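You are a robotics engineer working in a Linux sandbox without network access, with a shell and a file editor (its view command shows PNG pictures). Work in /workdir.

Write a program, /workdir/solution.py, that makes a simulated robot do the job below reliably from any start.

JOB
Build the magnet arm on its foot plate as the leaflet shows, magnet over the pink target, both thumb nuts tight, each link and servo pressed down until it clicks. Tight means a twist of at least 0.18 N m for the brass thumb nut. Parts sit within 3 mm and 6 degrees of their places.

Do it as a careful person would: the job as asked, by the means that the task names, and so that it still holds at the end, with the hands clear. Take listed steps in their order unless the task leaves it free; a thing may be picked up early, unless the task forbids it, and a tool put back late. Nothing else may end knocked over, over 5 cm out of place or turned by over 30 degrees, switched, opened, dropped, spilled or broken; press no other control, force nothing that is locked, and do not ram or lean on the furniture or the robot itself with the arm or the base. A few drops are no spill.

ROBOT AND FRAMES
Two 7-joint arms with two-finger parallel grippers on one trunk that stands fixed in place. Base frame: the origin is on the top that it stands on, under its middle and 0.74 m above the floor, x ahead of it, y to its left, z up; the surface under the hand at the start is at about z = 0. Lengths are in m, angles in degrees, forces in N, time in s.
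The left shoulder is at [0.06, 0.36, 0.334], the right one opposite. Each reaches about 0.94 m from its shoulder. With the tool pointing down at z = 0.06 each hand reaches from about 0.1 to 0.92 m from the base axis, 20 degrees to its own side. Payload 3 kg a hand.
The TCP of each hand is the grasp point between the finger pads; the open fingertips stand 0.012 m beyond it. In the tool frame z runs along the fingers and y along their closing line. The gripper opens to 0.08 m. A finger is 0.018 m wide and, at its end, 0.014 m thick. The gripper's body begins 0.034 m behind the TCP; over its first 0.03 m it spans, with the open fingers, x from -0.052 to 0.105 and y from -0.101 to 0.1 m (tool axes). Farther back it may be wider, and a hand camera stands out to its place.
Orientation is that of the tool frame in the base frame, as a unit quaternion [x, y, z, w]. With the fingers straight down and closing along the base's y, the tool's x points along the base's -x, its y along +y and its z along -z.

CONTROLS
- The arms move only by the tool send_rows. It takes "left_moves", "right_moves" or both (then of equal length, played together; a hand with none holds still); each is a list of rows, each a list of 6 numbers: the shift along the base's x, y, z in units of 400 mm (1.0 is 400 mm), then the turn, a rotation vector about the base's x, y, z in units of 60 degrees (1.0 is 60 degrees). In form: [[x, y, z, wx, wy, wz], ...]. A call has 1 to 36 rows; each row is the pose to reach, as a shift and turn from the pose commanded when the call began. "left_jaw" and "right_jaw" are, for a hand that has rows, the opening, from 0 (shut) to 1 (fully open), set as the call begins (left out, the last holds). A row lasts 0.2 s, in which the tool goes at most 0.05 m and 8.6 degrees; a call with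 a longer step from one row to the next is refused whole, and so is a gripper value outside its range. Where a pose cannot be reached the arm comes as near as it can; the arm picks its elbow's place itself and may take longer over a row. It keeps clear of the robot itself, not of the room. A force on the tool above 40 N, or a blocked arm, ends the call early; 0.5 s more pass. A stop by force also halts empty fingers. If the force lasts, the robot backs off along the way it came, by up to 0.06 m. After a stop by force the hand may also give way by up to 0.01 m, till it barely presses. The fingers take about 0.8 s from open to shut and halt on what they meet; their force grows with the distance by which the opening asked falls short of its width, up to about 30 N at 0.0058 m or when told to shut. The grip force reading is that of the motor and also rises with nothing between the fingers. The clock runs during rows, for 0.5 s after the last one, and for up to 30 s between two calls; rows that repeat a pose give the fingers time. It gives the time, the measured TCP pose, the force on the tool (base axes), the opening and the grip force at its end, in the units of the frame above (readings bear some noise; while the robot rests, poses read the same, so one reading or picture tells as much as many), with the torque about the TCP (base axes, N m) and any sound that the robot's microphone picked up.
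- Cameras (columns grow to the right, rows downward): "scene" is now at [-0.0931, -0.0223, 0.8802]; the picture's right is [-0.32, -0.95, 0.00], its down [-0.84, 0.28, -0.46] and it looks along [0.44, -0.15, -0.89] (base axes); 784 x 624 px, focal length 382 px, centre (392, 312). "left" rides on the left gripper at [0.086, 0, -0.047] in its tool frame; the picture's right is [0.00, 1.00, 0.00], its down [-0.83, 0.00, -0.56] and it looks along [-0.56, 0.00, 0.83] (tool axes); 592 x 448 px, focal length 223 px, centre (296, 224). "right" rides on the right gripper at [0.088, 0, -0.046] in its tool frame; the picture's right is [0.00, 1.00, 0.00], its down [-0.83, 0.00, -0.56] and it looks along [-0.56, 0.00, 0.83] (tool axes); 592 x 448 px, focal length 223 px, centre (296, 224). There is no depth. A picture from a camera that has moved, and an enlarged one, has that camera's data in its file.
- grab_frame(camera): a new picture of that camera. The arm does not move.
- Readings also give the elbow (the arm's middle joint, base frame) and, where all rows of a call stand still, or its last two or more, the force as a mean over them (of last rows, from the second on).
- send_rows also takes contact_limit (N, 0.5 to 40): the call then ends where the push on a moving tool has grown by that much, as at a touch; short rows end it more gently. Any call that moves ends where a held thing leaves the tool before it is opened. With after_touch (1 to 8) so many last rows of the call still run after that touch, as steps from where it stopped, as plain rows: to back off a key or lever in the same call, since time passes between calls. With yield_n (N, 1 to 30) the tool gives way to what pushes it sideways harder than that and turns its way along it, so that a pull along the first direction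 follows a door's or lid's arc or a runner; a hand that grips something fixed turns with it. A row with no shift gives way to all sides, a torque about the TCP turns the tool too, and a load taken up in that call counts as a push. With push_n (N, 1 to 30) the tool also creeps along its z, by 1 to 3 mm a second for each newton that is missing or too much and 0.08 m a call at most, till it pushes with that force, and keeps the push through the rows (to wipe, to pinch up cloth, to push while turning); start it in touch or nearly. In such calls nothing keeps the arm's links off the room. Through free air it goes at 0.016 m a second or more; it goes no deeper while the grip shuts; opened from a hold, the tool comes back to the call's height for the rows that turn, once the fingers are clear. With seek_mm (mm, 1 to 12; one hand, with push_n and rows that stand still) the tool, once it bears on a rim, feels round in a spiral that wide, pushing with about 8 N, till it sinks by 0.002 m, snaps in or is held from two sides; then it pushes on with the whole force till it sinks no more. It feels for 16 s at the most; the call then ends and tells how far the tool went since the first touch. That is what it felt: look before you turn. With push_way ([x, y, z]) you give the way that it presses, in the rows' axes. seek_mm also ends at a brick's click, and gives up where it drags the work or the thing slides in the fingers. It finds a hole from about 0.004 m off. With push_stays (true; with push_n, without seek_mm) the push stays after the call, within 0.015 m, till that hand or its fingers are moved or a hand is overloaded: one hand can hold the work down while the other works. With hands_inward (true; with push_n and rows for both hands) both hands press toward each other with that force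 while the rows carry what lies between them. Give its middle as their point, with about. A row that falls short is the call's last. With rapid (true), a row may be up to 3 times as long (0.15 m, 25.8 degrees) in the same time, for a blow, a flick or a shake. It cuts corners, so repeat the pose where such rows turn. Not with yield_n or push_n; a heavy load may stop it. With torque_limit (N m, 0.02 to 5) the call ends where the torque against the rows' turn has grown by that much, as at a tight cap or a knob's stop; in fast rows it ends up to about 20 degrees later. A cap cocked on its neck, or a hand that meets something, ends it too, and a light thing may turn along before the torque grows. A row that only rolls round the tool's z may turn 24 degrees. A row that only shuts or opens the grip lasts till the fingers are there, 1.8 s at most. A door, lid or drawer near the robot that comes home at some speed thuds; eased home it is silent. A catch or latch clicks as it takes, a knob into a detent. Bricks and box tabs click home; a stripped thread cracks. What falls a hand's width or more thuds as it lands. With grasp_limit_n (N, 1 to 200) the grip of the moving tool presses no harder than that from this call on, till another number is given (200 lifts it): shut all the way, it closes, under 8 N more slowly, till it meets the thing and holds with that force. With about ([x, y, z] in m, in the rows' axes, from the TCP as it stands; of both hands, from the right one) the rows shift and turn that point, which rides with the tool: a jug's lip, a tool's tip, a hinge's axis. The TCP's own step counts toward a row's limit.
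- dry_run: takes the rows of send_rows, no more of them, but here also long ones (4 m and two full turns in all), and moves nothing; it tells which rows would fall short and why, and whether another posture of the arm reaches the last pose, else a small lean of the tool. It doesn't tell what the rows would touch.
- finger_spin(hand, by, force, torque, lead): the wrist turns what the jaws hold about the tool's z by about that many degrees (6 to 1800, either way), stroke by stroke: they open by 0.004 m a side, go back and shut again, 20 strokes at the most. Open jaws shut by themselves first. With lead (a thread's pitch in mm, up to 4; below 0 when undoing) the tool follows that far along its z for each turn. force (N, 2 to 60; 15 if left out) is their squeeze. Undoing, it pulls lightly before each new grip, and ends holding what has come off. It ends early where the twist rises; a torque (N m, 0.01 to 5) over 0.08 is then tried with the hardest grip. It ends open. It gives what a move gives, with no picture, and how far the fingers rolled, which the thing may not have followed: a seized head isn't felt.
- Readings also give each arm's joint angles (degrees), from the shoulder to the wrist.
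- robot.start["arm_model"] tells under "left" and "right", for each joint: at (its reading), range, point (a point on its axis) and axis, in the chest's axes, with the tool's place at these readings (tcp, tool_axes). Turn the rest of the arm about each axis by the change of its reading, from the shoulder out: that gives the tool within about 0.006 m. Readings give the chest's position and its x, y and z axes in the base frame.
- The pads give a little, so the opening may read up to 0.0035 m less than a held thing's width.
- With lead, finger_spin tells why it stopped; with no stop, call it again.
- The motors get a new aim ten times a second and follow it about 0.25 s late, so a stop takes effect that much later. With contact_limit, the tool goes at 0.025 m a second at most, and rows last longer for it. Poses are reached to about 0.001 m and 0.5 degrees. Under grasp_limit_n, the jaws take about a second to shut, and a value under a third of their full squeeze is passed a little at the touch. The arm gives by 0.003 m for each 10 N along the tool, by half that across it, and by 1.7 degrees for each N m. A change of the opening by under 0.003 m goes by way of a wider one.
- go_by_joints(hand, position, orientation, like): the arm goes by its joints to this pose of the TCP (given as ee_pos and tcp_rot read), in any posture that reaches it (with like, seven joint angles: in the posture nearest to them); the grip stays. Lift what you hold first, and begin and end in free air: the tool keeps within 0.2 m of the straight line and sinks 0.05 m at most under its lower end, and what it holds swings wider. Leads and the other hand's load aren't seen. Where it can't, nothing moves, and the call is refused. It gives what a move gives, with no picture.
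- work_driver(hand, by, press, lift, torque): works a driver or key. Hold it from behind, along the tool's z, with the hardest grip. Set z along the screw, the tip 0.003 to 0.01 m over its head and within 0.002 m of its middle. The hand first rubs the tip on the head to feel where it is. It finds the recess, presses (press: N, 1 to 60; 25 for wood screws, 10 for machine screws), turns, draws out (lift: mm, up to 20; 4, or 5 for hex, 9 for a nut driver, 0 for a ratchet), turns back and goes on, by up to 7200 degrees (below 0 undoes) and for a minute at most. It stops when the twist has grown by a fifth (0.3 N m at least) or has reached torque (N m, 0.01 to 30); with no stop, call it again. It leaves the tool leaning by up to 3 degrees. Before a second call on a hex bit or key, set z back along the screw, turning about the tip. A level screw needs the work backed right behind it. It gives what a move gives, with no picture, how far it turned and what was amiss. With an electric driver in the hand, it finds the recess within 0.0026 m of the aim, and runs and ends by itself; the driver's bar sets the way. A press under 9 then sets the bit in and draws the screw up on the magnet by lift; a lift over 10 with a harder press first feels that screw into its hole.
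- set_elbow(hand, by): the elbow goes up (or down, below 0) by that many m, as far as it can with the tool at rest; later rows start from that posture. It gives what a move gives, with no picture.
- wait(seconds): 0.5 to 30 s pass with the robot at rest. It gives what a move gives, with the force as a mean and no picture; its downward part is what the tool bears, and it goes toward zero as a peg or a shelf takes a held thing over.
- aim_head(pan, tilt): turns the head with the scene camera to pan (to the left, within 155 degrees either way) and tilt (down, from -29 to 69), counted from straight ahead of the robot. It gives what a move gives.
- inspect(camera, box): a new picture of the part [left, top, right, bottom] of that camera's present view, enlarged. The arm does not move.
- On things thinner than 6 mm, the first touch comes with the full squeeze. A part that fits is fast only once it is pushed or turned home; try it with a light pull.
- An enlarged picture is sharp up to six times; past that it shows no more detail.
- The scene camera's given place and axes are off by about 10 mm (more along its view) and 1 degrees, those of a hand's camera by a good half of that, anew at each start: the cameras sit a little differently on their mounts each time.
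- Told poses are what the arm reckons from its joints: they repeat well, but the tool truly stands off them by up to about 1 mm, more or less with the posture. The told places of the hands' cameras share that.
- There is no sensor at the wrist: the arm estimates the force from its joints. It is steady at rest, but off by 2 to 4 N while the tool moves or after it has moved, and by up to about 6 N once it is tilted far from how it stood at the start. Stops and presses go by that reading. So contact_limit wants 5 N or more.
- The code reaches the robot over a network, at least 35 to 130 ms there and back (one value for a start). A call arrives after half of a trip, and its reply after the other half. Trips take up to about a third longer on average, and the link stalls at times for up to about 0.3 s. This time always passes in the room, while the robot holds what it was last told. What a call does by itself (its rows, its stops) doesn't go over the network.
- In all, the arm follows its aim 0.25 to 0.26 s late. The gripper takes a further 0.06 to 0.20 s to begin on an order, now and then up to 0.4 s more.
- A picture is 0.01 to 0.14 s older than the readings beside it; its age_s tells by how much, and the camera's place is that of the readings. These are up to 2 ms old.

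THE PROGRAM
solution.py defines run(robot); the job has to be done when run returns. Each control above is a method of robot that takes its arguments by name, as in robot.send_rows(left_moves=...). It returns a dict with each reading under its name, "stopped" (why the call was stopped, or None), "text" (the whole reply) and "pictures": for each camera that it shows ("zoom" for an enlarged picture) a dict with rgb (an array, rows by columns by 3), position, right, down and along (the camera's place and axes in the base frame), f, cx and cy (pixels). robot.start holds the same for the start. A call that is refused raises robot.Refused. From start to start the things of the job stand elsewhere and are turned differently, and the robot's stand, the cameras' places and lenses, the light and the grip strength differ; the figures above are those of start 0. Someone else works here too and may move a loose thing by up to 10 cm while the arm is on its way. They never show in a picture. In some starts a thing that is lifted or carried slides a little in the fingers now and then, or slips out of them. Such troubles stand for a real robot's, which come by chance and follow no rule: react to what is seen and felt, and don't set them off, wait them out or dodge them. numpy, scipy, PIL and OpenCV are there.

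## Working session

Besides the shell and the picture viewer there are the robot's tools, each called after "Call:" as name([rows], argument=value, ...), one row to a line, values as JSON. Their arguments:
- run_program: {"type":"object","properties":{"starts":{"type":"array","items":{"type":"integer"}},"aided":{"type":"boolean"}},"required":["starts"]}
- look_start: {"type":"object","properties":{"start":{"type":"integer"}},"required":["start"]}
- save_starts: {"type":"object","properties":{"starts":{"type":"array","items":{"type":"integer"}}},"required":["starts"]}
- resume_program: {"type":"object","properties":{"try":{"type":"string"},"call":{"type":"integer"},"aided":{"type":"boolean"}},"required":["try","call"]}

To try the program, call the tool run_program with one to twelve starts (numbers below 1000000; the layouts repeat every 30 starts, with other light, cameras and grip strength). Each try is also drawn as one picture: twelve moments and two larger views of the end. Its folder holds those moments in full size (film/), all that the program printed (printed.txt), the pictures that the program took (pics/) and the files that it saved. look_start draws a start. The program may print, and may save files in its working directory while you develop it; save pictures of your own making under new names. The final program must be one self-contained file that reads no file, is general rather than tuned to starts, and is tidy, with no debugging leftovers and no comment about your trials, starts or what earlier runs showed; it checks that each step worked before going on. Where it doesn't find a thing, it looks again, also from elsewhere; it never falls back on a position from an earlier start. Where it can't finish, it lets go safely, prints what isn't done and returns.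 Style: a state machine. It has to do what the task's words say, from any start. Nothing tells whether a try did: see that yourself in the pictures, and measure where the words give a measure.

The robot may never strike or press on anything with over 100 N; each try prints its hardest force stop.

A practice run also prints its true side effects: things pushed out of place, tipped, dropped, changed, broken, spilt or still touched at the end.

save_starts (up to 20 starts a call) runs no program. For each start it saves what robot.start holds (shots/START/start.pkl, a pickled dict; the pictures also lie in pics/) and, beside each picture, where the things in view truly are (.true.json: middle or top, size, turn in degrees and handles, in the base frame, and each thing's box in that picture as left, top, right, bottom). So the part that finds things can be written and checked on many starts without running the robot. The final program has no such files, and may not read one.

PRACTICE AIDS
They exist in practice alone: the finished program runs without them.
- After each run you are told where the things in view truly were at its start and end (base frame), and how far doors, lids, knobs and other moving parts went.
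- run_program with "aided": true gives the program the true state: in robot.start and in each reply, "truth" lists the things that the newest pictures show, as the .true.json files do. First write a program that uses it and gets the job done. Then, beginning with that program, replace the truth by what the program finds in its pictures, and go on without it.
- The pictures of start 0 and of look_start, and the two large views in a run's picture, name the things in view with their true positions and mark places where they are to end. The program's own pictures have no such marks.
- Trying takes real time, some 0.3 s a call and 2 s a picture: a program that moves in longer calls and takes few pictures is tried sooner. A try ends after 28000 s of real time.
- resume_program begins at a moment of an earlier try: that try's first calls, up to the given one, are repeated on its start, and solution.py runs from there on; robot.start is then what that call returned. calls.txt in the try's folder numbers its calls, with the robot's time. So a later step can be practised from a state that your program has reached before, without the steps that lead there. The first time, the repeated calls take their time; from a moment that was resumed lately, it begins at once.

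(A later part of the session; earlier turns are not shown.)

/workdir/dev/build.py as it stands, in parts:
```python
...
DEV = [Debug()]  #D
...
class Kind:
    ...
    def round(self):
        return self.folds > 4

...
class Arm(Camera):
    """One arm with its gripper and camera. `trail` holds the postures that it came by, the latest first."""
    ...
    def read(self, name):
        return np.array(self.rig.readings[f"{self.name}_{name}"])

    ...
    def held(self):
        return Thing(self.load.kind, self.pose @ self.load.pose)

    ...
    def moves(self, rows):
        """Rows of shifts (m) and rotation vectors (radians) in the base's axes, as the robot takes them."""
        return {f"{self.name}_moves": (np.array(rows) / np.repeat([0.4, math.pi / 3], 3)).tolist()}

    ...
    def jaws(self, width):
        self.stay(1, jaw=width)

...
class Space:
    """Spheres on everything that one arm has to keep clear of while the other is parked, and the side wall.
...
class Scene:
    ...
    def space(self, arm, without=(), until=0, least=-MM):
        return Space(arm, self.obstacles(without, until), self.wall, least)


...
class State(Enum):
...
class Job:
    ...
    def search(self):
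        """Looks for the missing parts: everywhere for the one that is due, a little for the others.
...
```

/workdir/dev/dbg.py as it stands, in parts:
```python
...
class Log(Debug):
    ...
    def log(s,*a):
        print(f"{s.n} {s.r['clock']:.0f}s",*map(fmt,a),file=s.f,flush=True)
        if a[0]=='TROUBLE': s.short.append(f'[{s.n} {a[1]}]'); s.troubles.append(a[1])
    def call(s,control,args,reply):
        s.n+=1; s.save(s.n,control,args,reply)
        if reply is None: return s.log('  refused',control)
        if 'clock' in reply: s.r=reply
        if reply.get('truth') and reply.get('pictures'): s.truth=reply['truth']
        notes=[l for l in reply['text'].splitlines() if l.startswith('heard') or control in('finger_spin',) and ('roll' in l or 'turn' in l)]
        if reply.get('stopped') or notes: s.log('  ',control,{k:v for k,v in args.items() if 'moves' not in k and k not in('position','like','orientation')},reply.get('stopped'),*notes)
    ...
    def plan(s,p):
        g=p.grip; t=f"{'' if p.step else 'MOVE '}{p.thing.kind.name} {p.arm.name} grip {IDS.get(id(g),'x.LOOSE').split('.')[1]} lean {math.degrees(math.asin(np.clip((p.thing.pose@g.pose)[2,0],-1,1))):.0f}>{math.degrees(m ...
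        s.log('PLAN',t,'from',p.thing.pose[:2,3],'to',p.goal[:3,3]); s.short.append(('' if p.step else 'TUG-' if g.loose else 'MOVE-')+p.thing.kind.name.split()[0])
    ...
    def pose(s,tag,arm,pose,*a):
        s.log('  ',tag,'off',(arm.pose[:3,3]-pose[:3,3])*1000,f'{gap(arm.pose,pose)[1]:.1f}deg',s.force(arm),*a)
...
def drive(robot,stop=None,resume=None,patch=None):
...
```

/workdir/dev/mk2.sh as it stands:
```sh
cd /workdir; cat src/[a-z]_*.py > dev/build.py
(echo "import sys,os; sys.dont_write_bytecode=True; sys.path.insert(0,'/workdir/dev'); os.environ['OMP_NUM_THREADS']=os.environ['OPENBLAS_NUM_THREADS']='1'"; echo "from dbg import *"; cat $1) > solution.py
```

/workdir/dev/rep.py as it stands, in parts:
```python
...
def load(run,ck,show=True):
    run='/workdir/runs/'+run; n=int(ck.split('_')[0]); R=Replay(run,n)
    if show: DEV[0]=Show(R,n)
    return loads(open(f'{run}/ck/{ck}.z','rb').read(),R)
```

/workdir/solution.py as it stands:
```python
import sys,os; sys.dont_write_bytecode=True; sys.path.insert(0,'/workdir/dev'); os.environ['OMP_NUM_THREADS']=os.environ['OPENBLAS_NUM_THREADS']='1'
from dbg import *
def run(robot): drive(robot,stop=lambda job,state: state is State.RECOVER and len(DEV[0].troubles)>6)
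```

```bash
cd /workdir/dev; export OMP_NUM_THREADS=1 OPENBLAS_NUM_THREADS=1; cat >> dbg.py <<'EOF'
def inject(robot,odds,phases=('climb','swing','swing','hover'),seed=None):
    """practice only: let go of a carried part on purpose, once for each chosen step"""
    r=np.random.default_rng(int(robot.start['pictures']['scene']['rgb'][::9,::9].sum()) if seed is None else seed)
    todo={n:r.choice(phases) for n in range(1,12) if r.uniform()<odds.get(n,odds.get(0,0))}
    swing,travel=Arm.swing,Space.travel
    def phase(arm):
        j=DEV[0].job
        return todo.get(j.due) if arm.load and j.plan and j.plan.step else None
    def drop(arm,ph):
        del todo[DEV[0].job.due]; DEV[0].log('DROP',ph,arm.load.kind.name,arm.held.middle); DEV[0].short.append('<'+ph+'>')
        arm.rig.call('send_rows',**arm.moves(np.zeros((2,6))),**{arm.name+'_jaw':min(1,(arm.width+.012)/.08)}); arm.jaws(0)
    def sw(arm,joints,pose):
        ph=phase(arm)
        if ph=='climb': drop(arm,ph)
        if ph=='swing':
            j=arm.joints+r.uniform(.25,.9)*(joints-arm.joints); swing(arm,j,arm.kinematics.pose(j)); drop(arm,ph)
        swing(arm,joints,pose)
    def tr(space,goal,joints):
        travel(space,goal,joints)
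        if phase(space.arm): drop(space.arm,'hover')
    Arm.swing,Space.travel=sw,tr
EOF
cat > r3.py <<'EOF'
import sys
def run(robot):
    inject(robot,{0:.27,10:.5,11:.7})
    drive(robot,stop=lambda job,state: state is State.RECOVER and job.effort[job.due]>12)
EOF
sh mk2.sh r3.py; time timeout 570 python -B mc.py 1000 1150
```

```text
drop 11 of 11
move 139 of 139cat: r3.py: No such file or directory

real	3m32.940s
user	6m34.271s
sys	0m0.860s
```

```bash
cd /workdir; sh dev/mk2.sh dev/r3.py; cat solution.py; cat dev/lg.sh
```

```text
import sys,os; sys.dont_write_bytecode=True; sys.path.insert(0,'/workdir/dev'); os.environ['OMP_NUM_THREADS']=os.environ['OPENBLAS_NUM_THREADS']='1'
from dbg import *
import sys
def run(robot):
    inject(robot,{0:.27,10:.5,11:.7})
    drive(robot,stop=lambda job,state: state is State.RECOVER and job.effort[job.due]>12)
# lg.sh run from to
awk -v a=${2:-0} -v b=${3:-99999} '$1>=a && $1<=b' /workdir/runs/$1/log.txt | grep -v "neighbour\| top \|reconcile\|== \(GRASP\|ALIGN\|INSERT\|PRESS\|RELEASE\|CHOOSE\|APPROACH\|RECOVER\|TIGHTEN\)\| sight " | sed -e 's/; the commanded pose now lies.*got//' -e 's/the force on the tool changed by as much as was asked/TOUCH/' -e 's/ at \[[^]]*\] [-0-9.]* / /' -e 's/stopped in row/row/' -e 's/ px.mm / x/' -e 's/ score / /' -e 's/   */ /g' -e 's/brass thumb //' -e 's/ magnet / /' -e "s/'//g" | cut -c1-${4:-210}
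```

Call:
run_program(starts=[60,61,62,63,64,67,68,72], aided=true)

```text
start 60: the program ran to its end; ended at 1040 s after 731 calls; force stops 0; side effects: none; picture: runs/026_start60/film.png
truly, at the start (base frame, m): base servo middle [0.303, -0.005, 0.024], turned -155.0 degrees; red magnet coil middle [0.402, 0.169, 0.027], turned -78.0 degrees; steel magnet core middle [0.319, -0.598, 0.047], turned 117.0 degrees; brass thumb nut middle [0.458, -0.259, 0.008], turned -107.0 degrees; brass thumb nut middle [0.2, 0.061, 0.008], turned -145.0 degrees; grey turntable middle [0.439, -0.006, 0.011], turned -75.0 degrees; shoulder servo middle [0.2, -0.079, 0.026], turned 124.0 degrees; red link middle [0.429, -0.339, 0.055], turned -128.0 degrees; elbow servo middle [0.203, -0.52, 0.021], turned 157.0 degrees; yellow link middle [0.238, -0.32, 0.018], turned -70.0 degrees; blue magnet bracket middle [0.355, -0.458, 0.006], turned -76.0 degrees; drilled wood block middle [0.319, -0.598, 0.025], turned -63.0 degrees; magnet arm leaflet middle [0.596, -0.276, 0.133], turned -89.0 degrees; gear drive leaflet middle [0.593, 0.25, 0.133], turned -90.0 degrees
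truly, at the end (base frame, m): base servo middle [0.355, -0.17, 0.037], turned -90.0 degrees; red magnet coil middle [0.356, -0.308, 0.227], turned 8.0 degrees; steel magnet core middle [0.356, -0.307, 0.222], turned 149.0 degrees; brass thumb nut middle [0.354, -0.213, 0.057], turned 140.0 degrees; brass thumb nut middle [0.354, -0.127, 0.057], turned -103.0 degrees; grey turntable middle [0.355, -0.17, 0.064], turned -90.0 degrees; shoulder servo middle [0.355, -0.17, 0.088], turned 90.0 degrees; red link middle [0.355, -0.17, 0.143], turned 90.0 degrees; elbow servo middle [0.355, -0.171, 0.207], turned -90.0 degrees; yellow link middle [0.355, -0.212, 0.225], turned -90.0 degrees; blue magnet bracket middle [0.355, -0.288, 0.237], turned -89.0 degrees
The magnet arm is built.
base brass MOVE-red brass <climb> [221 the brass thumb nut slipped out of the left hand] brass grey shoulder <hover> [367 the shoulder servo slipped out of the left hand] shoulder red elbow <swing> [435 the elbow servo slipped out of the right hand] elbow MOVE-yellow yellow <swing> [510 the yellow link slipped out of the left hand] MOVE-yellow [526 the fingers met something over the yellow link] MOVE-yellow yellow blue red <swing> [631 the red magnet coil slipped out of the left hand] red [643 the red magnet coil is not where it was] MOVE-red red steel steel | built 11 t 1040 calls 731 cpu 207 mem 226

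start 61: the program ran to its end; ended at 402 s after 267 calls; force stops 0; side effects: none; picture: runs/026_start61/film.png
truly, at the start (base frame, m): base servo middle [0.326, 0.236, 0.024], turned -16.0 degrees; red magnet coil middle [0.303, 0.356, 0.027], turned -148.0 degrees; steel magnet core middle [0.391, -0.334, 0.047], turned 110.0 degrees; brass thumb nut middle [0.202, -0.093, 0.008], turned 5.0 degrees; brass thumb nut middle [0.368, -0.236, 0.008], turned -162.0 degrees; grey turntable middle [0.233, 0.043, 0.011], turned 137.0 degrees; shoulder servo middle [0.136, 0.219, 0.026], turned -124.0 degrees; red link middle [0.185, -0.035, 0.055], turned -157.0 degrees; elbow servo middle [0.451, 0.031, 0.021], turned 93.0 degrees; yellow link middle [0.255, -0.205, 0.018], turned -101.0 degrees; blue magnet bracket middle [0.163, -0.239, 0.006], turned 103.0 degrees; magnet arm leaflet middle [0.598, -0.045, 0.133], turned -88.0 degrees; drilled wood block middle [0.391, -0.334, 0.025], turned -70.0 degrees; gear drive leaflet middle [0.593, 0.45, 0.133], turned -90.0 degrees
truly, at the end (base frame, m): base servo middle [0.355, 0.03, 0.037], turned 90.0 degrees; red magnet coil middle [0.303, 0.356, 0.027], turned -148.0 degrees; steel magnet core middle [0.391, -0.334, 0.047], turned 110.0 degrees; brass thumb nut middle [0.123, -0.091, 0.008], turned 8.0 degrees; brass thumb nut middle [0.354, 0.073, 0.057], turned -163.0 degrees; grey turntable middle [0.233, 0.043, 0.011], turned 137.0 degrees; shoulder servo middle [0.136, 0.219, 0.026], turned -124.0 degrees; red link middle [0.185, -0.035, 0.055], turned -157.0 degrees; elbow servo middle [0.401, 0.33, 0.021], turned 124.0 degrees; yellow link middle [0.255, -0.205, 0.018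], turned -101.0 degrees; blue magnet bracket middle [0.163, -0.239, 0.006], turned 103.0 degrees
MOVE-elbow base [111 the base servo slipped out of the right hand] base brass <swing> [148 the brass thumb nut slipped out of the left hand] brass MOVE-brass [256 the fingers did not close well on the brass thumb nut] [267 no hand can bring the brass thumb nut to its seat] [267 no hand can bring the brass thumb nut to its seat] [267 no hand can bring the brass thumb nut to its seat] [267 no hand can bring the brass thumb nut to its seat] [267 no hand can bring the brass thumb nut to its seat] [267 no hand can bring the brass thumb nut to its seat] | built 2 t 402 calls 267 cpu 141 mem 222

start 62: the program ran to its end; ended at 950 s after 668 calls; force stops 0; side effects: none; picture: runs/026_start62/film.png
truly, at the start (base frame, m): base servo middle [0.361, 0.178, 0.024], turned 109.0 degrees; red magnet coil middle [0.229, 0.292, 0.027], turned 76.0 degrees; steel magnet core middle [0.334, -0.369, 0.047], turned 101.0 degrees; brass thumb nut middle [0.263, 0.046, 0.008], turned 85.0 degrees; brass thumb nut middle [0.166, 0.04, 0.008], turned -12.0 degrees; grey turntable middle [0.33, 0.287, 0.011], turned 115.0 degrees; shoulder servo middle [0.239, 0.219, 0.026], turned -46.0 degrees; red link middle [0.249, -0.02, 0.055], turned 25.0 degrees; elbow servo middle [0.19, -0.303, 0.021], turned -114.0 degrees; yellow link middle [0.434, -0.079, 0.018], turned -82.0 degrees; blue magnet bracket middle [0.305, -0.211, 0.006], turned -8.0 degrees; magnet arm leaflet middle [0.61, -0.048, 0.133], turned -91.0 degrees; drilled wood block middle [0.334, -0.369, 0.025], turned -79.0 degrees
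truly, at the end (base frame, m): base servo middle [0.354, 0.03, 0.037], turned 90.0 degrees; red magnet coil middle [0.354, -0.108, 0.227], turned -13.0 degrees; steel magnet core middle [0.355, -0.108, 0.222], turned -151.0 degrees; brass thumb nut middle [0.354, -0.013, 0.059], turned -74.0 degrees; brass thumb nut middle [0.354, 0.073, 0.057], turned -131.0 degrees; grey turntable middle [0.354, 0.03, 0.064], turned 90.0 degrees; shoulder servo middle [0.354, 0.03, 0.088], turned -90.0 degrees; red link middle [0.354, 0.03, 0.143], turned -90.0 degrees; elbow servo middle [0.354, 0.029, 0.207], turned -90.0 degrees; yellow link middle [0.354, -0.012, 0.225], turned -90.0 degrees; blue magnet bracket middle [0.354, -0.088, 0.237], turned -90.0 degrees
The magnet arm is built.
base brass MOVE-red brass grey shoulder <hover> [318 the shoulder servo slipped out of the right hand] shoulder red elbow MOVE-yellow yellow blue red <swing> [522 the red magnet coil slipped out of the right hand] MOVE-red [551 there is no clear way for the left arm] [558 there is no clear way for the left arm] [565 there is no clear way for the left arm] MOVE-red red steel steel | built 11 t 950 calls 668 cpu 177 mem 221

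start 63: the program ran to its end; ended at 355 s after 209 calls; force stops 2, the hardest at 50 N; side effects: none; picture: runs/026_start63/film.png
truly, at the start (base frame, m): base servo middle [0.433, 0.021, 0.024], turned -102.0 degrees; red magnet coil middle [0.355, 0.286, 0.027], turned -167.0 degrees; steel magnet core middle [0.181, -0.16, 0.047], turned 102.0 degrees; brass thumb nut middle [0.245, 0.124, 0.008], turned -5.0 degrees; brass thumb nut middle [0.272, -0.016, 0.008], turned 23.0 degrees; grey turntable middle [0.265, -0.156, 0.011], turned -70.0 degrees; shoulder servo middle [0.178, 0.069, 0.026], turned 122.0 degrees; red link middle [0.29, -0.311, 0.055], turned -151.0 degrees; elbow servo middle [0.347, -0.196, 0.021], turned -21.0 degrees; yellow link middle [0.123, 0.173, 0.018], turned 11.0 degrees; blue magnet bracket middle [0.438, -0.288, 0.006], turned -177.0 degrees; magnet arm leaflet middle [0.587, -0.008, 0.133], turned -86.0 degrees
truly, at the end (base frame, m): base servo middle [0.641, -0.351, 0.016], turned 83.0 degrees; red magnet coil middle [0.355, 0.286, 0.027], turned -167.0 degrees; steel magnet core middle [0.181, -0.16, 0.047], turned 102.0 degrees; brass thumb nut middle [0.245, 0.124, 0.008], turned -5.0 degrees; brass thumb nut middle [0.272, -0.016, 0.008], turned 23.0 degrees; grey turntable middle [0.265, -0.156, 0.011], turned -70.0 degrees; shoulder servo middle [0.178, 0.069, 0.026], turned 122.0 degrees; red link middle [0.29, -0.311, 0.055], turned -151.0 degrees; elbow servo middle [0.347, -0.196, 0.021], turned -21.0 degrees; yellow link middle [0.123, 0.173, 0.018], turned 11.0 degrees; blue magnet bracket middle [0.438, -0.288, 0.006], turned -177.0 degrees; magnet arm leaflet middle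 [0.587, -0.008, 0.133], turned -86.0 degrees
base <swing> [83 the base servo slipped out of the left hand] TUG-base MOVE-base MOVE-base [158 the base servo met something over the table] MOVE-base [178 the base servo slipped out of the right hand] MOVE-base MOVE-base [204 the right arm was stopped: stopped (right hand): the force on the tool passed its limit at 40 N (the readings are from after the stop); the commanded pose is now the measured one] MOVE-base [209 the right arm was stopped: stopped (right hand): the force on the tool passed its limit at 50 N (the readings are from after the stop); the commanded pose is now the measured one] | built 0 t 355 calls 209 cpu 138 mem 222

start 64: the program ran to its end; ended at 1217 s after 706 calls; force stops 1, the hardest at 40 N; side effects: none; picture: runs/026_start64/film.png
truly, at the start (base frame, m): base servo middle [0.201, -0.054, 0.024], turned 175.0 degrees; red magnet coil middle [0.454, -0.069, 0.027], turned 119.0 degrees; steel magnet core middle [0.357, -0.356, 0.047], turned 85.0 degrees; brass thumb nut middle [0.3, 0.336, 0.008], turned -76.0 degrees; brass thumb nut middle [0.282, 0.097, 0.008], turned -160.0 degrees; grey turntable middle [0.179, 0.068, 0.011], turned -21.0 degrees; shoulder servo middle [0.435, 0.145, 0.026], turned -92.0 degrees; red link middle [0.43, -0.279, 0.055], turned -5.0 degrees; elbow servo middle [0.239, -0.452, 0.021], turned 147.0 degrees; yellow link middle [0.209, -0.136, 0.018], turned 18.0 degrees; blue magnet bracket middle [0.342, -0.227, 0.006], turned -57.0 degrees; magnet arm leaflet middle [0.602, -0.051, 0.133], turned -92.0 degrees; drilled wood block middle [0.357, -0.356, 0.025], turned -95.0 degrees
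truly, at the end (base frame, m): base servo middle [0.354, 0.029, 0.037], turned -90.0 degrees; red magnet coil middle [0.539, -0.391, 0.027], turned 149.0 degrees; steel magnet core middle [0.357, -0.356, 0.047], turned 85.0 degrees; brass thumb nut middle [0.345, -0.001, 0.062], turned -144.0 degrees; brass thumb nut middle [0.354, 0.073, 0.057], turned 74.0 degrees; grey turntable middle [0.179, 0.068, 0.011], turned -21.0 degrees; shoulder servo middle [0.435, 0.145, 0.026], turned -92.0 degrees; red link middle [0.43, -0.279, 0.055], turned -5.0 degrees; elbow servo middle [0.239, -0.452, 0.021], turned 147.0 degrees; yellow link middle [0.209, -0.136, 0.018], turned 18.0 degrees; blue magnet bracket middle [0.342, -0.227, 0.006], turned -57.0 degrees; red thumb nut middle [0.224, 0.441, 0.081], turned -90.0 degrees; blue bridge middle [0.224, 0.46, 0.052], turned -90.0 degrees; stripped brown gear middle [0.224, 0.479, 0.047], turned -90.0 degrees; black output gear middle [0.224, 0.441, 0.048], turned -90.0 degrees; new white gear middle [0.214, 0.6, 0.017], turned 90.0 degrees
base brass <hover> [117 the brass thumb nut slipped out of the right hand] MOVE-brass [137 the brass thumb nut slipped out of the left hand] MOVE-brass [153 the brass thumb nut slipped out of the left hand] MOVE-brass [174 the brass thumb nut slipped out of the right hand] brass brass <hover> [256 the brass thumb nut slipped out of the right hand] MOVE-red MOVE-brass [368 the brass thumb nut is not where it was] [531 the brass thumb nut is not to be found] [706 the brass thumb nut is not to be found] | built 2 t 1216 calls 706 cpu 388 mem 236

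start 67: the program ran to its end; ended at 317 s after 211 calls; force stops 0; side effects: none; picture: runs/026_start67/film.png
truly, at the start (base frame, m): base servo middle [0.451, 0.029, 0.024], turned -107.0 degrees; red magnet coil middle [0.308, 0.234, 0.027], turned -18.0 degrees; steel magnet core middle [0.385, -0.294, 0.047], turned 106.0 degrees; brass thumb nut middle [0.248, 0.196, 0.008], turned 152.0 degrees; brass thumb nut middle [0.314, -0.186, 0.008], turned -153.0 degrees; grey turntable middle [0.223, 0.076, 0.011], turned -136.0 degrees; shoulder servo middle [0.127, 0.031, 0.026], turned 23.0 degrees; red link middle [0.444, -0.198, 0.055], turned 82.0 degrees; elbow servo middle [0.463, -0.087, 0.021], turned 112.0 degrees; yellow link middle [0.166, -0.065, 0.018], turned -15.0 degrees; blue magnet bracket middle [0.168, -0.143, 0.006], turned -154.0 degrees; drilled wood block middle [0.385, -0.294, 0.025], turned -74.0 degrees; magnet arm leaflet middle [0.609, -0.008, 0.133], turned -87.0 degrees
truly, at the end (base frame, m): base servo middle [0.354, 0.03, 0.037], turned 90.0 degrees; red magnet coil middle [0.308, 0.234, 0.027], turned -18.0 degrees; steel magnet core middle [0.385, -0.294, 0.047], turned 106.0 degrees; brass thumb nut middle [0.248, 0.196, 0.008], turned 152.0 degrees; brass thumb nut middle [0.354, 0.073, 0.057], turned -85.0 degrees; grey turntable middle [0.223, 0.076, 0.011], turned -136.0 degrees; shoulder servo middle [0.127, 0.031, 0.026], turned 23.0 degrees; red link middle [0.444, -0.198, 0.055], turned 82.0 degrees; elbow servo middle [0.463, -0.087, 0.021], turned 112.0 degrees; yellow link middle [0.166, -0.065, 0.018], turned -15.0 degrees; blue magnet bracket middle [0.168, -0.143, 0.006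], turned -154.0 degrees; magnet arm leaflet middle [0.609, -0.008, 0.133], turned -87.0 degrees; drilled wood block middle [0.385, -0.294, 0.025], turned -74.0 degrees; red thumb nut middle [0.224, 0.441, 0.081], turned -90.0 degrees; black output gear middle [0.224, 0.441, 0.048], turned -90.0 degrees; blue bridge middle [0.224, 0.46, 0.052], turned -90.0 degrees
base brass <climb> [116 the brass thumb nut slipped out of the right hand] brass [211 no hand can bring the brass thumb nut to its seat] [211 no hand can bring the brass thumb nut to its seat] [211 no hand can bring the brass thumb nut to its seat] [211 no hand can bring the brass thumb nut to its seat] [211 no hand can bring the brass thumb nut to its seat] [211 no hand can bring the brass thumb nut to its seat] [211 no hand can bring the brass thumb nut to its seat] | built 2 t 317 calls 211 cpu 97 mem 222

start 68: the program ran to its end; ended at 729 s after 492 calls; force stops 0; side effects: none; picture: runs/026_start68/film.png
truly, at the start (base frame, m): base servo middle [0.162, -0.043, 0.024], turned -122.0 degrees; red magnet coil middle [0.317, 0.316, 0.027], turned -8.0 degrees; steel magnet core middle [0.213, -0.3, 0.047], turned 64.0 degrees; brass thumb nut middle [0.228, 0.131, 0.008], turned 146.0 degrees; brass thumb nut middle [0.228, 0.206, 0.008], turned 152.0 degrees; grey turntable middle [0.384, 0.327, 0.011], turned -65.0 degrees; shoulder servo middle [0.174, 0.051, 0.026], turned 0.0 degrees; red link middle [0.389, -0.203, 0.055], turned -173.0 degrees; elbow servo middle [0.311, -0.199, 0.021], turned -180.0 degrees; yellow link middle [0.258, -0.052, 0.018], turned -89.0 degrees; blue magnet bracket middle [0.448, -0.147, 0.006], turned 79.0 degrees; magnet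 arm leaflet middle [0.609, -0.015, 0.133], turned -90.0 degrees; gear drive leaflet middle [0.593, 0.45, 0.133], turned -90.0 degrees; drilled wood block middle [0.213, -0.3, 0.025], turned -116.0 degrees
truly, at the end (base frame, m): base servo middle [0.355, 0.03, 0.037], turned -90.0 degrees; red magnet coil middle [0.317, 0.316, 0.027], turned -8.0 degrees; steel magnet core middle [0.213, -0.3, 0.047], turned 64.0 degrees; brass thumb nut middle [0.354, 0.073, 0.057], turned 171.0 degrees; brass thumb nut middle [0.354, -0.013, 0.057], turned -179.0 degrees; grey turntable middle [0.355, 0.03, 0.064], turned -91.0 degrees; shoulder servo middle [0.355, 0.03, 0.088], turned -90.0 degrees; red link middle [0.355, 0.03, 0.143], turned -90.0 degrees; elbow servo middle [0.355, 0.03, 0.207], turned -91.0 degrees; yellow link middle [0.49, 0.029, 0.015], turned -103.0 degrees; blue magnet bracket middle [0.448, -0.147, 0.006], turned 79.0 degrees; magnet arm leaflet middle [0.609, -0.015, 0.133], turned -90.0 degrees
base <swing> [84 the base servo slipped out of the left hand] base brass brass grey shoulder red <swing> [361 the red link slipped out of the left hand] MOVE-red MOVE-red red elbow yellow <hover> [486 the yellow link slipped out of the left hand] [492 no hand can bring the yellow link to its seat] [492 no hand can bring the yellow link to its seat] [492 no hand can bring the yellow link to its seat] [492 no hand can bring the yellow link to its seat] [492 no hand can bring the yellow link to its seat] [492 no hand can bring the yellow link to its seat] | built 7 t 725 calls 492 cpu 294 mem 221

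start 72: the program ran to its end; ended at 1143 s after 769 calls; force stops 0; side effects: none; picture: runs/026_start72/film.png
truly, at the start (base frame, m): base servo middle [0.208, -0.021, 0.024], turned -74.0 degrees; red magnet coil middle [0.306, 0.149, 0.027], turned 173.0 degrees; steel magnet core middle [0.4, -0.355, 0.047], turned 72.0 degrees; brass thumb nut middle [0.451, 0.129, 0.008], turned 35.0 degrees; brass thumb nut middle [0.233, -0.231, 0.008], turned -168.0 degrees; grey turntable middle [0.074, 0.161, 0.011], turned -53.0 degrees; shoulder servo middle [0.246, 0.22, 0.026], turned -27.0 degrees; red link middle [0.114, -0.215, 0.055], turned -102.0 degrees; elbow servo middle [0.276, -0.305, 0.021], turned 97.0 degrees; yellow link middle [0.452, -0.18, 0.018], turned -112.0 degrees; blue magnet bracket middle [0.237, -0.155, 0.006], turned -114.0 degrees; magnet arm leaflet middle [0.609, -0.032, 0.133], turned -89.0 degrees; drilled wood block middle [0.4, -0.355, 0.025], turned -108.0 degrees
truly, at the end (base frame, m): base servo middle [0.354, 0.03, 0.037], turned 90.0 degrees; red magnet coil middle [0.354, -0.108, 0.227], turned 159.0 degrees; steel magnet core middle [0.353, -0.108, 0.222], turned -91.0 degrees; brass thumb nut middle [0.354, 0.073, 0.057], turned 54.0 degrees; brass thumb nut middle [0.354, -0.013, 0.057], turned -64.0 degrees; grey turntable middle [0.354, 0.03, 0.064], turned -90.0 degrees; shoulder servo middle [0.354, 0.03, 0.088], turned -90.0 degrees; red link middle [0.354, 0.03, 0.143], turned -90.0 degrees; elbow servo middle [0.354, 0.029, 0.207], turned 90.0 degrees; yellow link middle [0.354, -0.012, 0.225], turned -90.0 degrees; blue magnet bracket middle [0.354, -0.088, 0.237], turned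 -90.0 degrees
The magnet arm is built.
base <swing> [83 the base servo slipped out of the left hand] base brass [121 the brass thumb nut is not where it was] brass brass <swing> [243 the brass thumb nut slipped out of the left hand] TUG-brass [281 the brass thumb nut is not where it was] brass grey <hover> [408 the grey turntable slipped out of the right hand] grey shoulder red <climb> [474 the red link slipped out of the left hand] red elbow MOVE-yellow yellow <climb> [571 the yellow link slipped out of the right hand] yellow blue red <swing> [652 the red magnet coil slipped out of the left hand] MOVE-red MOVE-red red steel | built 11 t 1143 calls 769 cpu 270 mem 234
```

```bash
cd /workdir/dev; sh lg.sh 026_start62 95 275 190 | cut -c1-190 | head -90
```

```text
95 138s push off [0.202,0.035,0.806] rot [0.042,-0.011,0.292] F [-2.4,2.1,14.3] T [0.39,0.19,0.08] w 31.7
98 141s fit left base servo 0.70 n837 x4.0 tilt 0.0 err [1.2,0.1,-0.] yaw 0.5 moved [-0.3,-0.3,0.4,-0.5,0.6,6.1]
98 141s PLAN nut right grip 0 lean -0>0 tilt 0>0>0 cost 5.9 short 0.0 caution 1.0 from [0.166,0.041] to [0.354,0.073,0.049]
107 157s fit right nut 0.76 n327 x7.4 tilt 0.0 err [-0.317,-0.021,0.268] yaw 12.0
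110 159s fit right nut 0.80 n332 x9.7 tilt 0.4 err [-0.169,-0.001,0.558] yaw 12.0
112 162s down off [-0.269,0.507,-0.258] 0.5deg F [-2.9,-0.6,0.7] T [0.13,-0.36,0.14] w 37.1
113 163s shut off [-0.369,0.407,-0.358] 0.5deg F [-2.1,0.5,0.5] T [-0.03,-0.23,0.12] w 24.6 0.026
117 168s fit right nut 0.73 n230 x5.5 tilt 0.7 err [0.28,-0.105,0.787] yaw 12.3 truetilt 1 moved [-0.1,0.2,-0.8,5.7,2.4,-0.]
117 168s fit right foot plate 0.74 n386 x4.5 tilt 0.0 moved [-0.1,-0.4,-0.3,-0.7,-0.4,-1.]
121 172s fit right nut 0.90 n231 x10.6 tilt 0.4 err [0.2,0.3,1.] yaw 12.7 truetilt 1 moved [-0.3,-0.3,0.5,4.1,-5.6,-0.]
126 176s over off [0.1,0.1,13.2] rot [-0.087,0.184,-0.074] F [-2.8,2.7,0.3] T [-0.33,-0.43,0.32] w 24.6
127 178s send_rows {contact_limit: 6} row 6 (right hand): TOUCH
127 178s mouth off [-0.,0.4,5.7] rot [0.075,0.184,-0.073] F [-3.1,4.2,1.8] T [-0.32,-0.4,0.27] w 24.6
128 180s stroke off [0.033,-0.449,-0.127] 0.5deg F [-3.,1.7,1.6] T [-0.05,-0.34,0.13] w 24.6 96 [78.7,24.9,-20.9,131.4,20.9,26.6,60.6]
133 188s stroke off [-0.267,-0.349,-0.521] 0.4deg F [-3.3,1.8,0.5] T [-0.22,-0.1,0.09] w 25.0 183 [75.5,24.4,-17.8,131.9,17.6,25.5,47.7]
138 197s send_rows {torque_limit: 0.22} row 10 (right hand): the torque grew by the amount asked; the commanded pose is now the measured one
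138 197s stroke off [0.433,-0.349,-0.143] 0.1deg F [-2.4,0.4,0.9] T [0.1,-0.3,0.16] w 25.3 170 [72.3,24.1,-14.9,131.8,14.2,25.4,33.3]
144 208s send_rows {torque_limit: 0.22} row 6 (right hand): the torque grew by the amount asked; the commanded pose is now the measured one
144 208s stroke off [0.333,-0.549,-0.069] 0.1deg F [-1.6,1.9,0.4] T [-0.12,-0.2,0.23] w 24.6 78.6 [54.,23.2,1.7,132.3,-1.6,24.4,-42.9]
150 219s stroke off [0.333,-0.449,-0.471] 0.2deg F [-1.5,1.9,-0.8] T [-0.18,-0.13,0.06] w 24.6 179 [74.1,24.4,-16.5,131.8,15.9,25.4,48.4]
155 228s stroke off [0.033,-0.249,0.542] 0.3deg F [-2.4,2.,4.1] T [-0.37,-0.2,0.01] w 24.6 186 [75.6,24.6,-18.,131.6,17.6,25.9,47.4]
160 236s stroke off [0.033,-0.049,0.449] 0.2deg F [-3.4,1.1,2.7] T [-0.24,-0.3,0.02] w 24.6 183 [75.1,24.6,-17.5,131.7,17.1,25.7,46.8]
165 244s stroke off [0.333,-0.449,0.157] 0.4deg F [-5.,1.6,1.1] T [-0.19,-0.49,-0.01] w 24.6 184 [74.5,24.6,-17.,131.8,17.3,25.4,46.9]
170 252s stroke off [0.133,-0.149,0.464] 0.9deg F [-0.3,-2.3,2.] T [-0.15,-0.05,0.14] w 24.6 183 [76.,24.9,-18.3,131.3,15.6,26.2,47.2]
175 262s send_rows {torque_limit: 0.22} row 11 (right hand): the torque grew by the amount asked; the commanded pose is now the measured one
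175 262s stroke off [-0.167,-0.549,-0.476] 0.3deg F [-2.2,2.,0.6] T [-0.26,-0.22,-0.03] w 24.6 162 [70.,24.3,-12.8,131.7,12.9,25.4,23.9]
181 274s send_rows {torque_limit: 0.22} row 6 (right hand): the torque grew by the amount asked; the commanded pose is now the measured one
181 274s stroke off [0.133,-0.449,-0.286] 0.5deg F [-2.1,3.,-0.4] T [-0.29,-0.14,0.] w 25.0 85.4 [54.7,23.6,0.9,132.,0.1,24.5,-36.9]
187 285s send_rows {torque_limit: 0.22} row 10 (right hand): the torque grew by the amount asked; the commanded pose is now the measured one
187 285s stroke off [1.,-0.,-0.3] 0.4deg F [-3.1,2.7,2.] T [-0.33,-0.32,-0.05] w 24.6 166 [71.7,24.6,-14.4,131.8,13.9,24.7,37.7]
192 294s send_rows {torque_limit: 0.22} row 8 (right hand): the torque grew by the amount asked; the commanded pose is now the measured one
192 294s tight off [0.,0.,0.] 0.0deg F [-3.2,-0.4,0.6] T [0.16,-0.28,0.08] w 25.0
195 296s fit right nut 0.83 n332 x9.1 tilt 0.3 err [-0.016,-0.228,0.263] yaw 10.7 moved [0.2,0.,0.7,5.2,1.3,-0.]
195 296s PLAN MOVE red link right grip 0 lean -0>0 tilt 0>0>0 cost 2.1 short 0.0 caution 1.0 from [0.249,-0.02] to [0.48,-0.43,0.]
199 304s fit right red link 0.80 n1313 x4.1 tilt 0.2 err [0.365,0.201,-0.035] yaw 0.2
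202 306s fit right red link 0.77 n1311 x4.2 tilt 0.3 err [0.076,-0.12,0.122] yaw 0.1
204 309s down off [-0.083,-0.318,-0.421] 0.3deg F [-2.,0.2,0.5] T [-0.02,-0.27,0.18] w 46.1
205 310s shut off [-0.083,-0.318,-0.321] 0.3deg F [-1.9,1.4,0.2] T [-0.13,-0.24,0.17] w 34.6 0.0348
210 316s fit right red link 0.73 n1216 x3.6 tilt 0.6 err [0.2,0.4,1.1] yaw 0.2 truetilt 1 moved [0.4,-0.4,-0.9,6.6,-6.6,-0.2]
210 316s == SET_DOWN 
213 321s send_rows {contact_limit: 6} row 4 (right hand): TOUCH
213 321s set off [-0.2,0.6,1.] 0.2deg F [-1.3,1.8,0.3] T [-0.12,-0.14,0.17] w 34.6
216 323s fit right red link 0.75 n1311 x4.1 tilt 0.2 err [0.069,0.149,0.062] yaw 0.1
216 323s PLAN nut right grip 7 lean 0>0 tilt 0>0>0 cost 2.2 short 0.0 caution 1.0 from [0.264,0.046] to [0.354,-0.013,0.049]
221 332s fit right nut 0.77 n328 x7.4 tilt 0.3 err [0.883,-0.429,0.112] yaw 5.0
224 334s fit right nut 0.78 n323 x9.7 tilt 0.3 err [0.746,-0.46,0.281] yaw 5.0
226 337s down off [-0.384,-0.078,-0.081] 0.5deg F [-1.2,1.1,0.9] T [-0.06,-0.16,0.07] w 36.5
227 338s shut off [-0.384,-0.178,0.019] 0.5deg F [0.4,2.3,-0.4] T [-0.2,0.06,0.11] w 25.0 0.026
230 343s fit right nut 0.69 n234 x5.3 tilt 0.3 err [-0.179,0.321,0.578] yaw 4.7 truetilt 1 moved [-0.6,0.,-0.7,-2.7,4.2,0.]
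230 343s fit right foot plate 0.79 n598 x3.2 tilt 0.0 moved [-0.671,0.169,-0.427,-0.548,-0.032,0.613]
234 347s fit right nut 0.82 n252 x10.7 tilt 0.3 err [0.024,0.45,0.559] yaw 4.7 truetilt 1 moved [-0.2,-0.5,0.1,2.7,-2.6,-0.]
239 351s over off [0.5,-0.2,12.7] rot [-0.245,-0.223,0.238] F [-1.8,2.6,1.2] T [-0.23,-0.25,0.19] w 25.0
240 353s send_rows {contact_limit: 6} row 6 (right hand): TOUCH
240 353s mouth off [0.5,-0.2,6.2] rot [-0.245,-0.223,0.238] F [-1.8,1.6,0.9] T [-0.17,-0.27,0.28] w 25.0
241 355s stroke off [-0.953,-0.229,-0.639] 0.3deg F [-4.2,7.,-0.4] T [-0.13,-0.02,0.23] w 25.0 100 [67.8,16.5,-15.7,145.4,13.4,18.8,62.]
246 364s stroke off [-1.1,-0.3,-0.5] 0.3deg F [-3.8,-0.7,1.7] T [0.14,-0.2,0.27] w 24.6 189 [62.4,16.2,-10.9,145.3,9.6,19.2,51.]
251 373s stroke off [-1.2,-0.2,-0.5] 0.5deg F [-4.7,3.7,0.8] T [-0.51,-0.25,0.18] w 24.6 190 [62.4,16.3,-10.9,145.1,10.1,19.5,50.]
256 381s stroke off [-0.953,-0.229,-0.575] 0.5deg F [-5.5,3.1,2.3] T [-0.38,-0.44,0.11] w 24.6 190 [63.,16.4,-11.4,145.3,11.6,18.9,49.4]
261 390s stroke off [-1.4,-0.2,0.2] 0.2deg F [-7.4,2.3,-0.1] T [-0.13,-0.11,0.07] w 24.6 189 [63.7,16.4,-12.1,145.3,10.4,19.1,50.2]
266 398s stroke off [-0.453,-0.129,-0.537] 0.8deg F [-3.,-1.3,1.5] T [-0.24,-0.42,0.19] w 24.6 188 [62.6,16.6,-11.2,145.,7.7,19.4,50.]
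271 407s send_rows {torque_limit: 0.22} row 8 (right hand): the torque grew by the amount asked; the commanded pose is now the measured one
271 407s stroke off [-0.9,-1.1,-0.1] 0.2deg F [-0.8,2.4,0.1] T [-0.16,-0.02,0.28] w 24.6 119 [46.9,16.1,2.4,145.4,-2.,18.7,-21.8]
```

```bash
cd /workdir/dev; sh lg.sh 026_start62 276 290 190 | head -8; grep -h " tight \| stroke " ../runs/02[456]_*/log.txt | awk '{print $3}' | sort | uniq -c; cat > n1.py <<'EOF'
import glob,re,os
for f in sorted(glob.glob('/workdir/runs/02[4-9]_*/log.txt')+glob.glob('/workdir/runs/0[3-9]*/log.txt')):
    seq=[];tq=False;L=open(f).read().splitlines()
    for i,l in enumerate(L):
        if ' mouth ' in l: seq=['m'+l.split('off [')[1].split(']')[0].split(',')[2]]
        if 'torque grew' in l: tq=True
        if ' stroke ' in l:
            seq.append(re.search(r' w [\d.]+ ([-\d.e]+)',l).group(1)[:3].rstrip('.')+'*'*tq); tq=False
        if ' tight ' in l:
            tq=False; fit=next(x for x in L[i:] if ' fit ' in x); tot=sum(float(s.strip('*')) for s in seq[1:])
            print(f.split('/')[3],' '.join(seq),'| tot',round(tot),'z',re.search(r' at \[([^]]*)\]',fit).group(1).split(',')[2],'dz',re.search(r'moved \[([^]]*)\]',fit).group(1).split(',')[2])
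EOF
python n1.py
```

```text
276 414s send_rows {torque_limit: 0.22} row 9 (right hand): the torque grew by the amount asked; the commanded pose is now the measured one
276 414s tight off [0.,0.,0.] 0.0deg F [-4.5,2.4,0.7] T [-0.22,-0.52,0.21] w 24.6
279 417s fit right nut 0.81 n330 x9.0 tilt 0.3 err [-0.064,-0.311,0.026] yaw 13.8 moved [-0.9,-0.2,2.6,-3.8,-3.5,-0.]
279 417s PLAN grey turntable right grip 1 lean -0>0 tilt 0>0>0 cost 7.4 short 0.0 caution 1.0 from [0.332,0.288] to [0.354,0.03,0.053]
284 425s fit right grey turntable 0.69 n1095 x5.4 tilt 0.2 err [0.493,0.281,-0.247] yaw -0.0
287 427s fit right grey turntable 0.65 n1075 x6.7 tilt 0.2 err [0.407,0.398,-0.082] yaw -0.2
289 430s down off [-0.065,-0.114,0.082] 0.4deg F [-1.7,1.8,1.7] T [-0.13,-0.25,0.11] w 45.8
290 432s shut off [-0.365,0.086,0.282] 0.4deg F [-2.2,0.,-1.2] T [0.13,-0.31,0.02] w 33.6 0.0344
    448 stroke
     39 tight
024_start30 m5.2 120 202 204 204 71* 194 35* 194 141* 188 196 200 24* | tot 1973 z 0.057 dz 1.
024_start30 m6.1 140 220 54* 211 225 225 226 221 219 25* 208 88* | tot 2062 z 0.057 dz 1.
024_start32 m5.7 107 195 199 194 194 194 194 192 193 191 139* | tot 1992 z 0.058 dz 0.7
024_start36 m5.9 102 193 195 194 192 192 193 189 189 193 134* | tot 1966 z 0.057 dz 0.1
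024_start36 m8. 111 188 185 186 186 183 186 186 187 184 142* 176 16* | tot 2116 z 0.057 dz -0.2
024_start38 m6.2 93 183 185 186 184 183 183 183 183 183 166* | tot 1912 z 0.057 dz 0.5
024_start38 m5.6 99 186 187 188 188 186 186 188 185 185 164* | tot 1942 z 0.057 dz 0.4
024_start40 m8.7 93 183 184 185 183 185 184 183 183 182 181* | tot 1926 z 0.057 dz 0.6
024_start40 m5.9 112 189 189 189 189 188 188 185 187 185 146* | tot 1947 z 0.058 dz 0.6
024_start41 m6.2 117 204 205 206 204 202 200 203 202 198 79* 13* | tot 2033 z 0.058 dz 1.1
024_start41 m6. 118 187 186 187 187 187 188 186 188 186 141* | tot 1941 z 0.058 dz 0.6
024_start46 m6.1 94 187 186 187 187 187 187 185 185 186 162* 74* 37* 13* | tot 2057 z 0.058 dz 0.9
025_start31 m6.7 105 197 198 198 198 195 194 195 194 195 103* 12* | tot 1984 z 0.058 dz 1.2
025_start31 m9.5 82* 174 28* 188 189 188 6.6* 192 188 190 189 188 90* | tot 1893 z 0.057 dz 0.6
025_start32 m6.4 93 184 184 185 184 184 185 184 184 184 154* | tot 1905 z 0.057 dz 0.6
025_start32 m6.1 101 188 192 190 190 188 189 186 185 186 166* | tot 1961 z 0.057 dz 0.7
025_start35 m6.9 103 192 190 195 190 192 191 64* 186 189 110* 167* | tot 1969 z 0.057 dz 1.
025_start35 m6.7 114 201 203 205 203 200 201 201 197 198 96* | tot 2019 z 0.057 dz 1.1
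025_start36 m5.8 106 197 196 195 196 195 194 193 192 195 123* | tot 1982 z 0.057 dz -0.1
025_start36 m5.3 198 189 190 187 189 189 189 189 188 186 62* 179* | tot 2135 z 0.057 dz -0.1
025_start39 m5.8 118 184 184 186 184 184 185 186 184 185 184 67* | tot 2031 z 0.057 dz 0.7
025_start39 m5.7 123 188 187 187 189 187 186 187 185 187 188 6.3* | tot 2000 z 0.057 dz 0.4
025_start40 m6.2 92 182 185 186 184 186 185 183 183 184 160* | tot 1910 z 0.058 dz 0.9
025_start40 m8. 111 188 189 190 188 188 188 188 188 187 187 187 185 184 185 186 44* | tot 2963 z 0.057 dz 0.5
025_start41 m6.3 117 183 184 186 184 186 184 184 184 185 149* | tot 1926 z 0.058 dz 0.7
025_start41 m6. 121 187 188 187 188 188 188 188 188 187 129* | tot 1939 z 0.058 dz 0.7
025_start46 m6.3 107 194 194 196 195 195 197 193 196 190 161* | tot 2018 z 0.057 dz 0.7
025_start46 m8.9 100 193 189 191 190 187 188 187 187 186 181* | tot 1979 z 0.057 dz 0.7
026_start60 m6.6 120 202 209 207 203 203 203 203 204 200 63* | tot 2017 z 0.058 dz 1.2
026_start60 m5.8 200 189 188 189 186 189 189 188 188 188 188 62* | tot 2144 z 0.057 dz 0.3
026_start61 m6. 209 197 197 197 194 193 196 194 191 193 37* | tot 1998 z 0.057 dz 0.4
026_start62 m5.7 96 183 170* 78* 179 186 183 184 183 162* 85* 166* | tot 1855 z 0.057 dz 0.7
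026_start62 m6.2 100 189 190 190 189 188 119* | tot 1165 z 0.059 dz 2.6
026_start64 m7.3 135 194 194 190 190 190 189 32* | tot 1314 z 0.057 dz 0.6
026_start67 m6.8 110 195 198 195 197 195 193 194 193 195 119* | tot 1984 z 0.057 dz 0.7
026_start68 m6. 92 184 184 186 185 184 183 184 184 185 179* | tot 1930 z 0.057 dz 0.6
026_start68 m5.9 101 189 192 190 189 189 185 187 186 188 145* | tot 1941 z 0.057 dz 1.
026_start72 m5.8 94 184 184 186 185 185 184 184 183 183 166* 169 22* | tot 2109 z 0.057 dz 0.9
026_start72 m6.5 102 186 191 192 190 188 187 187 187 190 141* | tot 1941 z 0.058 dz 1.3
```

```bash
cd /workdir/runs; ls | tr '\n' ' '; echo; grep -l finger_spin */calls.txt; grep -h -i "finger_spin\|crack\|strip" */log.txt */printed.txt 2>/dev/null | grep -v "stripped brown" | cut -c1-420 | head -30; echo; grep -h " tight " 02[456]_*/log.txt | sed 's/.*T \[//; s/\].*//' | cut -d, -f3 | tr '\n' ' '; echo; grep -h -B1 " tight " 02[456]_*/log.txt | grep -o "row [0-9]*" | cut -d' ' -f2 | tr '\n' ' '
```

```text
002_start3 003_start3 004_start3 005_start3 006_start3 007_start3 008_start3 009_start3 010_start3 011_start3 012_start3 013_start3 015_start0 015_start11 015_start13 015_start18 015_start44 015_start5 015_start6 015_start9 016_start3 017_start3 018_start0 018_start3 019_start0 019_start3 019_start5 019_start9 020_start0 020_start3 021_start4 021_start7 022_start4 023_start4 024_start30 024_start31 024_start32 024_start35 024_start36 024_start38 024_start40 024_start41 024_start46 025_start31 025_start32 025_start35 025_start36 025_start39 025_start40 025_start41 025_start46 026_start60 026_start61 026_start62 026_start63 026_start64 026_start67 026_start68 026_start72 
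008_start3/calls.txt
009_start3/calls.txt
010_start3/calls.txt
011_start3/calls.txt
012_start3/calls.txt
013_start3/calls.txt
019_start0/calls.txt
019_start3/calls.txt
019_start5/calls.txt
019_start9/calls.txt
112 221s    finger_spin {'hand': 'right', 'by': np.float64(1080.0), 'force': 15, 'torque': 0.25, 'lead': 0.8} None fingers rolled: 1080.0
114 286s    finger_spin {'hand': 'right', 'by': np.float64(1080.0), 'force': 15, 'torque': 0.25, 'lead': 0.8} None fingers rolled: 920.0
118 324s    finger_spin {'hand': 'right', 'by': np.float64(693.784653280119), 'force': 15, 'torque': 0.25, 'lead': 0.8} the twist at the wrist rose to the torque asked for fingers rolled: 175.0
174 464s    finger_spin {'hand': 'left', 'by': np.float64(1080.0), 'force': 15, 'torque': 0.25, 'lead': 0.8} None fingers rolled: 1080.0
176 527s    finger_spin {'hand': 'left', 'by': np.float64(1080.0), 'force': 15, 'torque': 0.25, 'lead': 0.8} None fingers rolled: 910.0
178 561s    finger_spin {'hand': 'left', 'by': np.float64(1080.0), 'force': 15, 'torque': 0.25, 'lead': 0.8} the twist at the wrist rose to the torque asked for fingers rolled: 191.0
106 223s    finger_spin {'hand': 'left', 'by': np.float64(1080.0), 'force': 15, 'torque': 0.25, 'lead': 0.8} None fingers rolled: 1080.0
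108 285s    finger_spin {'hand': 'left', 'by': np.float64(1080.0), 'force': 15, 'torque': 0.25, 'lead': 0.8} None fingers rolled: 900.0
110 355s    finger_spin {'hand': 'left', 'by': np.float64(1080.0), 'force': 15, 'torque': 0.25, 'lead': 0.8} None fingers rolled: 900.0
112 424s    finger_spin {'hand': 'left', 'by': np.float64(1080.0), 'force': 15, 'torque': 0.25, 'lead': 0.8} None fingers rolled: 900.0
114 488s    finger_spin {'hand': 'left', 'by': np.float64(1080.0), 'force': 15, 'torque': 0.25, 'lead': 0.8} None fingers rolled: 900.0
149 285s    finger_spin {'hand': 'right', 'by': np.float64(1080.0), 'force': 15, 'torque': 0.25, 'lead': 0.8} None fingers rolled: 1080.0
151 348s    finger_spin {'hand': 'right', 'by': np.float64(1080.0), 'force': 15, 'torque': 0.25, 'lead': 0.8} None fingers rolled: 900.0
153 410s    finger_spin {'hand': 'right', 'by': np.float64(1080.0), 'force': 15, 'torque': 0.25, 'lead': 0.8} None fingers rolled: 444.0
155 468s    finger_spin {'hand': 'right', 'by': np.float64(1080.0), 'force': 15, 'torque': 0.25, 'lead': 0.8} the twist at the wrist rose to the torque asked for fingers rolled: 306.0
179 562s    finger_spin {'hand': 'right', 'by': np.float64(1080.0), 'force': 15, 'torque': 0.25, 'lead': 0.8} None fingers rolled: 1080.0
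181 627s    finger_spin {'hand': 'right', 'by': np.float64(1080.0), 'force': 15, 'torque': 0.25, 'lead': 0.8} None fingers rolled: 920.0
183 677s    finger_spin {'hand': 'right', 'by': np.float64(1080.0), 'force': 15, 'torque': 0.25, 'lead': 0.8} the twist at the wrist rose to the torque asked for fingers rolled: 398.0
111 216s    finger_spin {'hand': 'left', 'by': np.float64(1080.0), 'force': 15, 'torque': 0.25, 'lead': 0.8} None fingers rolled: 1080.0
113 280s    finger_spin {'hand': 'left', 'by': np.float64(1080.0), 'force': 15, 'torque': 0.25, 'lead': 0.8} None fingers rolled: 920.0
117 320s    finger_spin {'hand': 'left', 'by': np.float64(862.3974417156961), 'force': 15, 'torque': 0.25, 'lead': 0.8} the twist at the wrist rose to the torque asked for fingers rolled: 200.0
189 489s    finger_spin {'hand': 'left', 'by': np.float64(1080.0), 'force': 15, 'torque': 0.25, 'lead': 0.8} None fingers rolled: 1080.0
191 553s    finger_spin {'hand': 'left', 'by': np.float64(1080.0), 'force': 15, 'torque': 0.25, 'lead': 0.8} None fingers rolled: 910.0
193 629s    finger_spin {'hand': 'left', 'by': np.float64(1080.0), 'force': 15, 'torque': 0.25, 'lead': 0.8} the twist at the wrist rose to the torque asked for fingers rolled: 750.0

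0.06 -0.01 -0.1 -0.07 -0.05 0.01 -0.11 -0.08 -0.09 -0.14 0.09 -0.1 -0.19 0.03 0.01 -0.02 -0.03 -0.08 0.1 0.07 -0.04 -0.06 -0.07 -0.21 -0.14 -0.02 -0.06 -0.08 0.03 -0.06 -0.1 0.08 0.21 -0.14 0.01 -0.04 -0.01 -0.18 0.04 
2 11 9 12 10 12 10 3 3 8 3 4 3 2 3 2 3 2 2 3 3 3 7 11 5 4 13 3 3 4 3 8 9 2 3 2 3 3 3 
```

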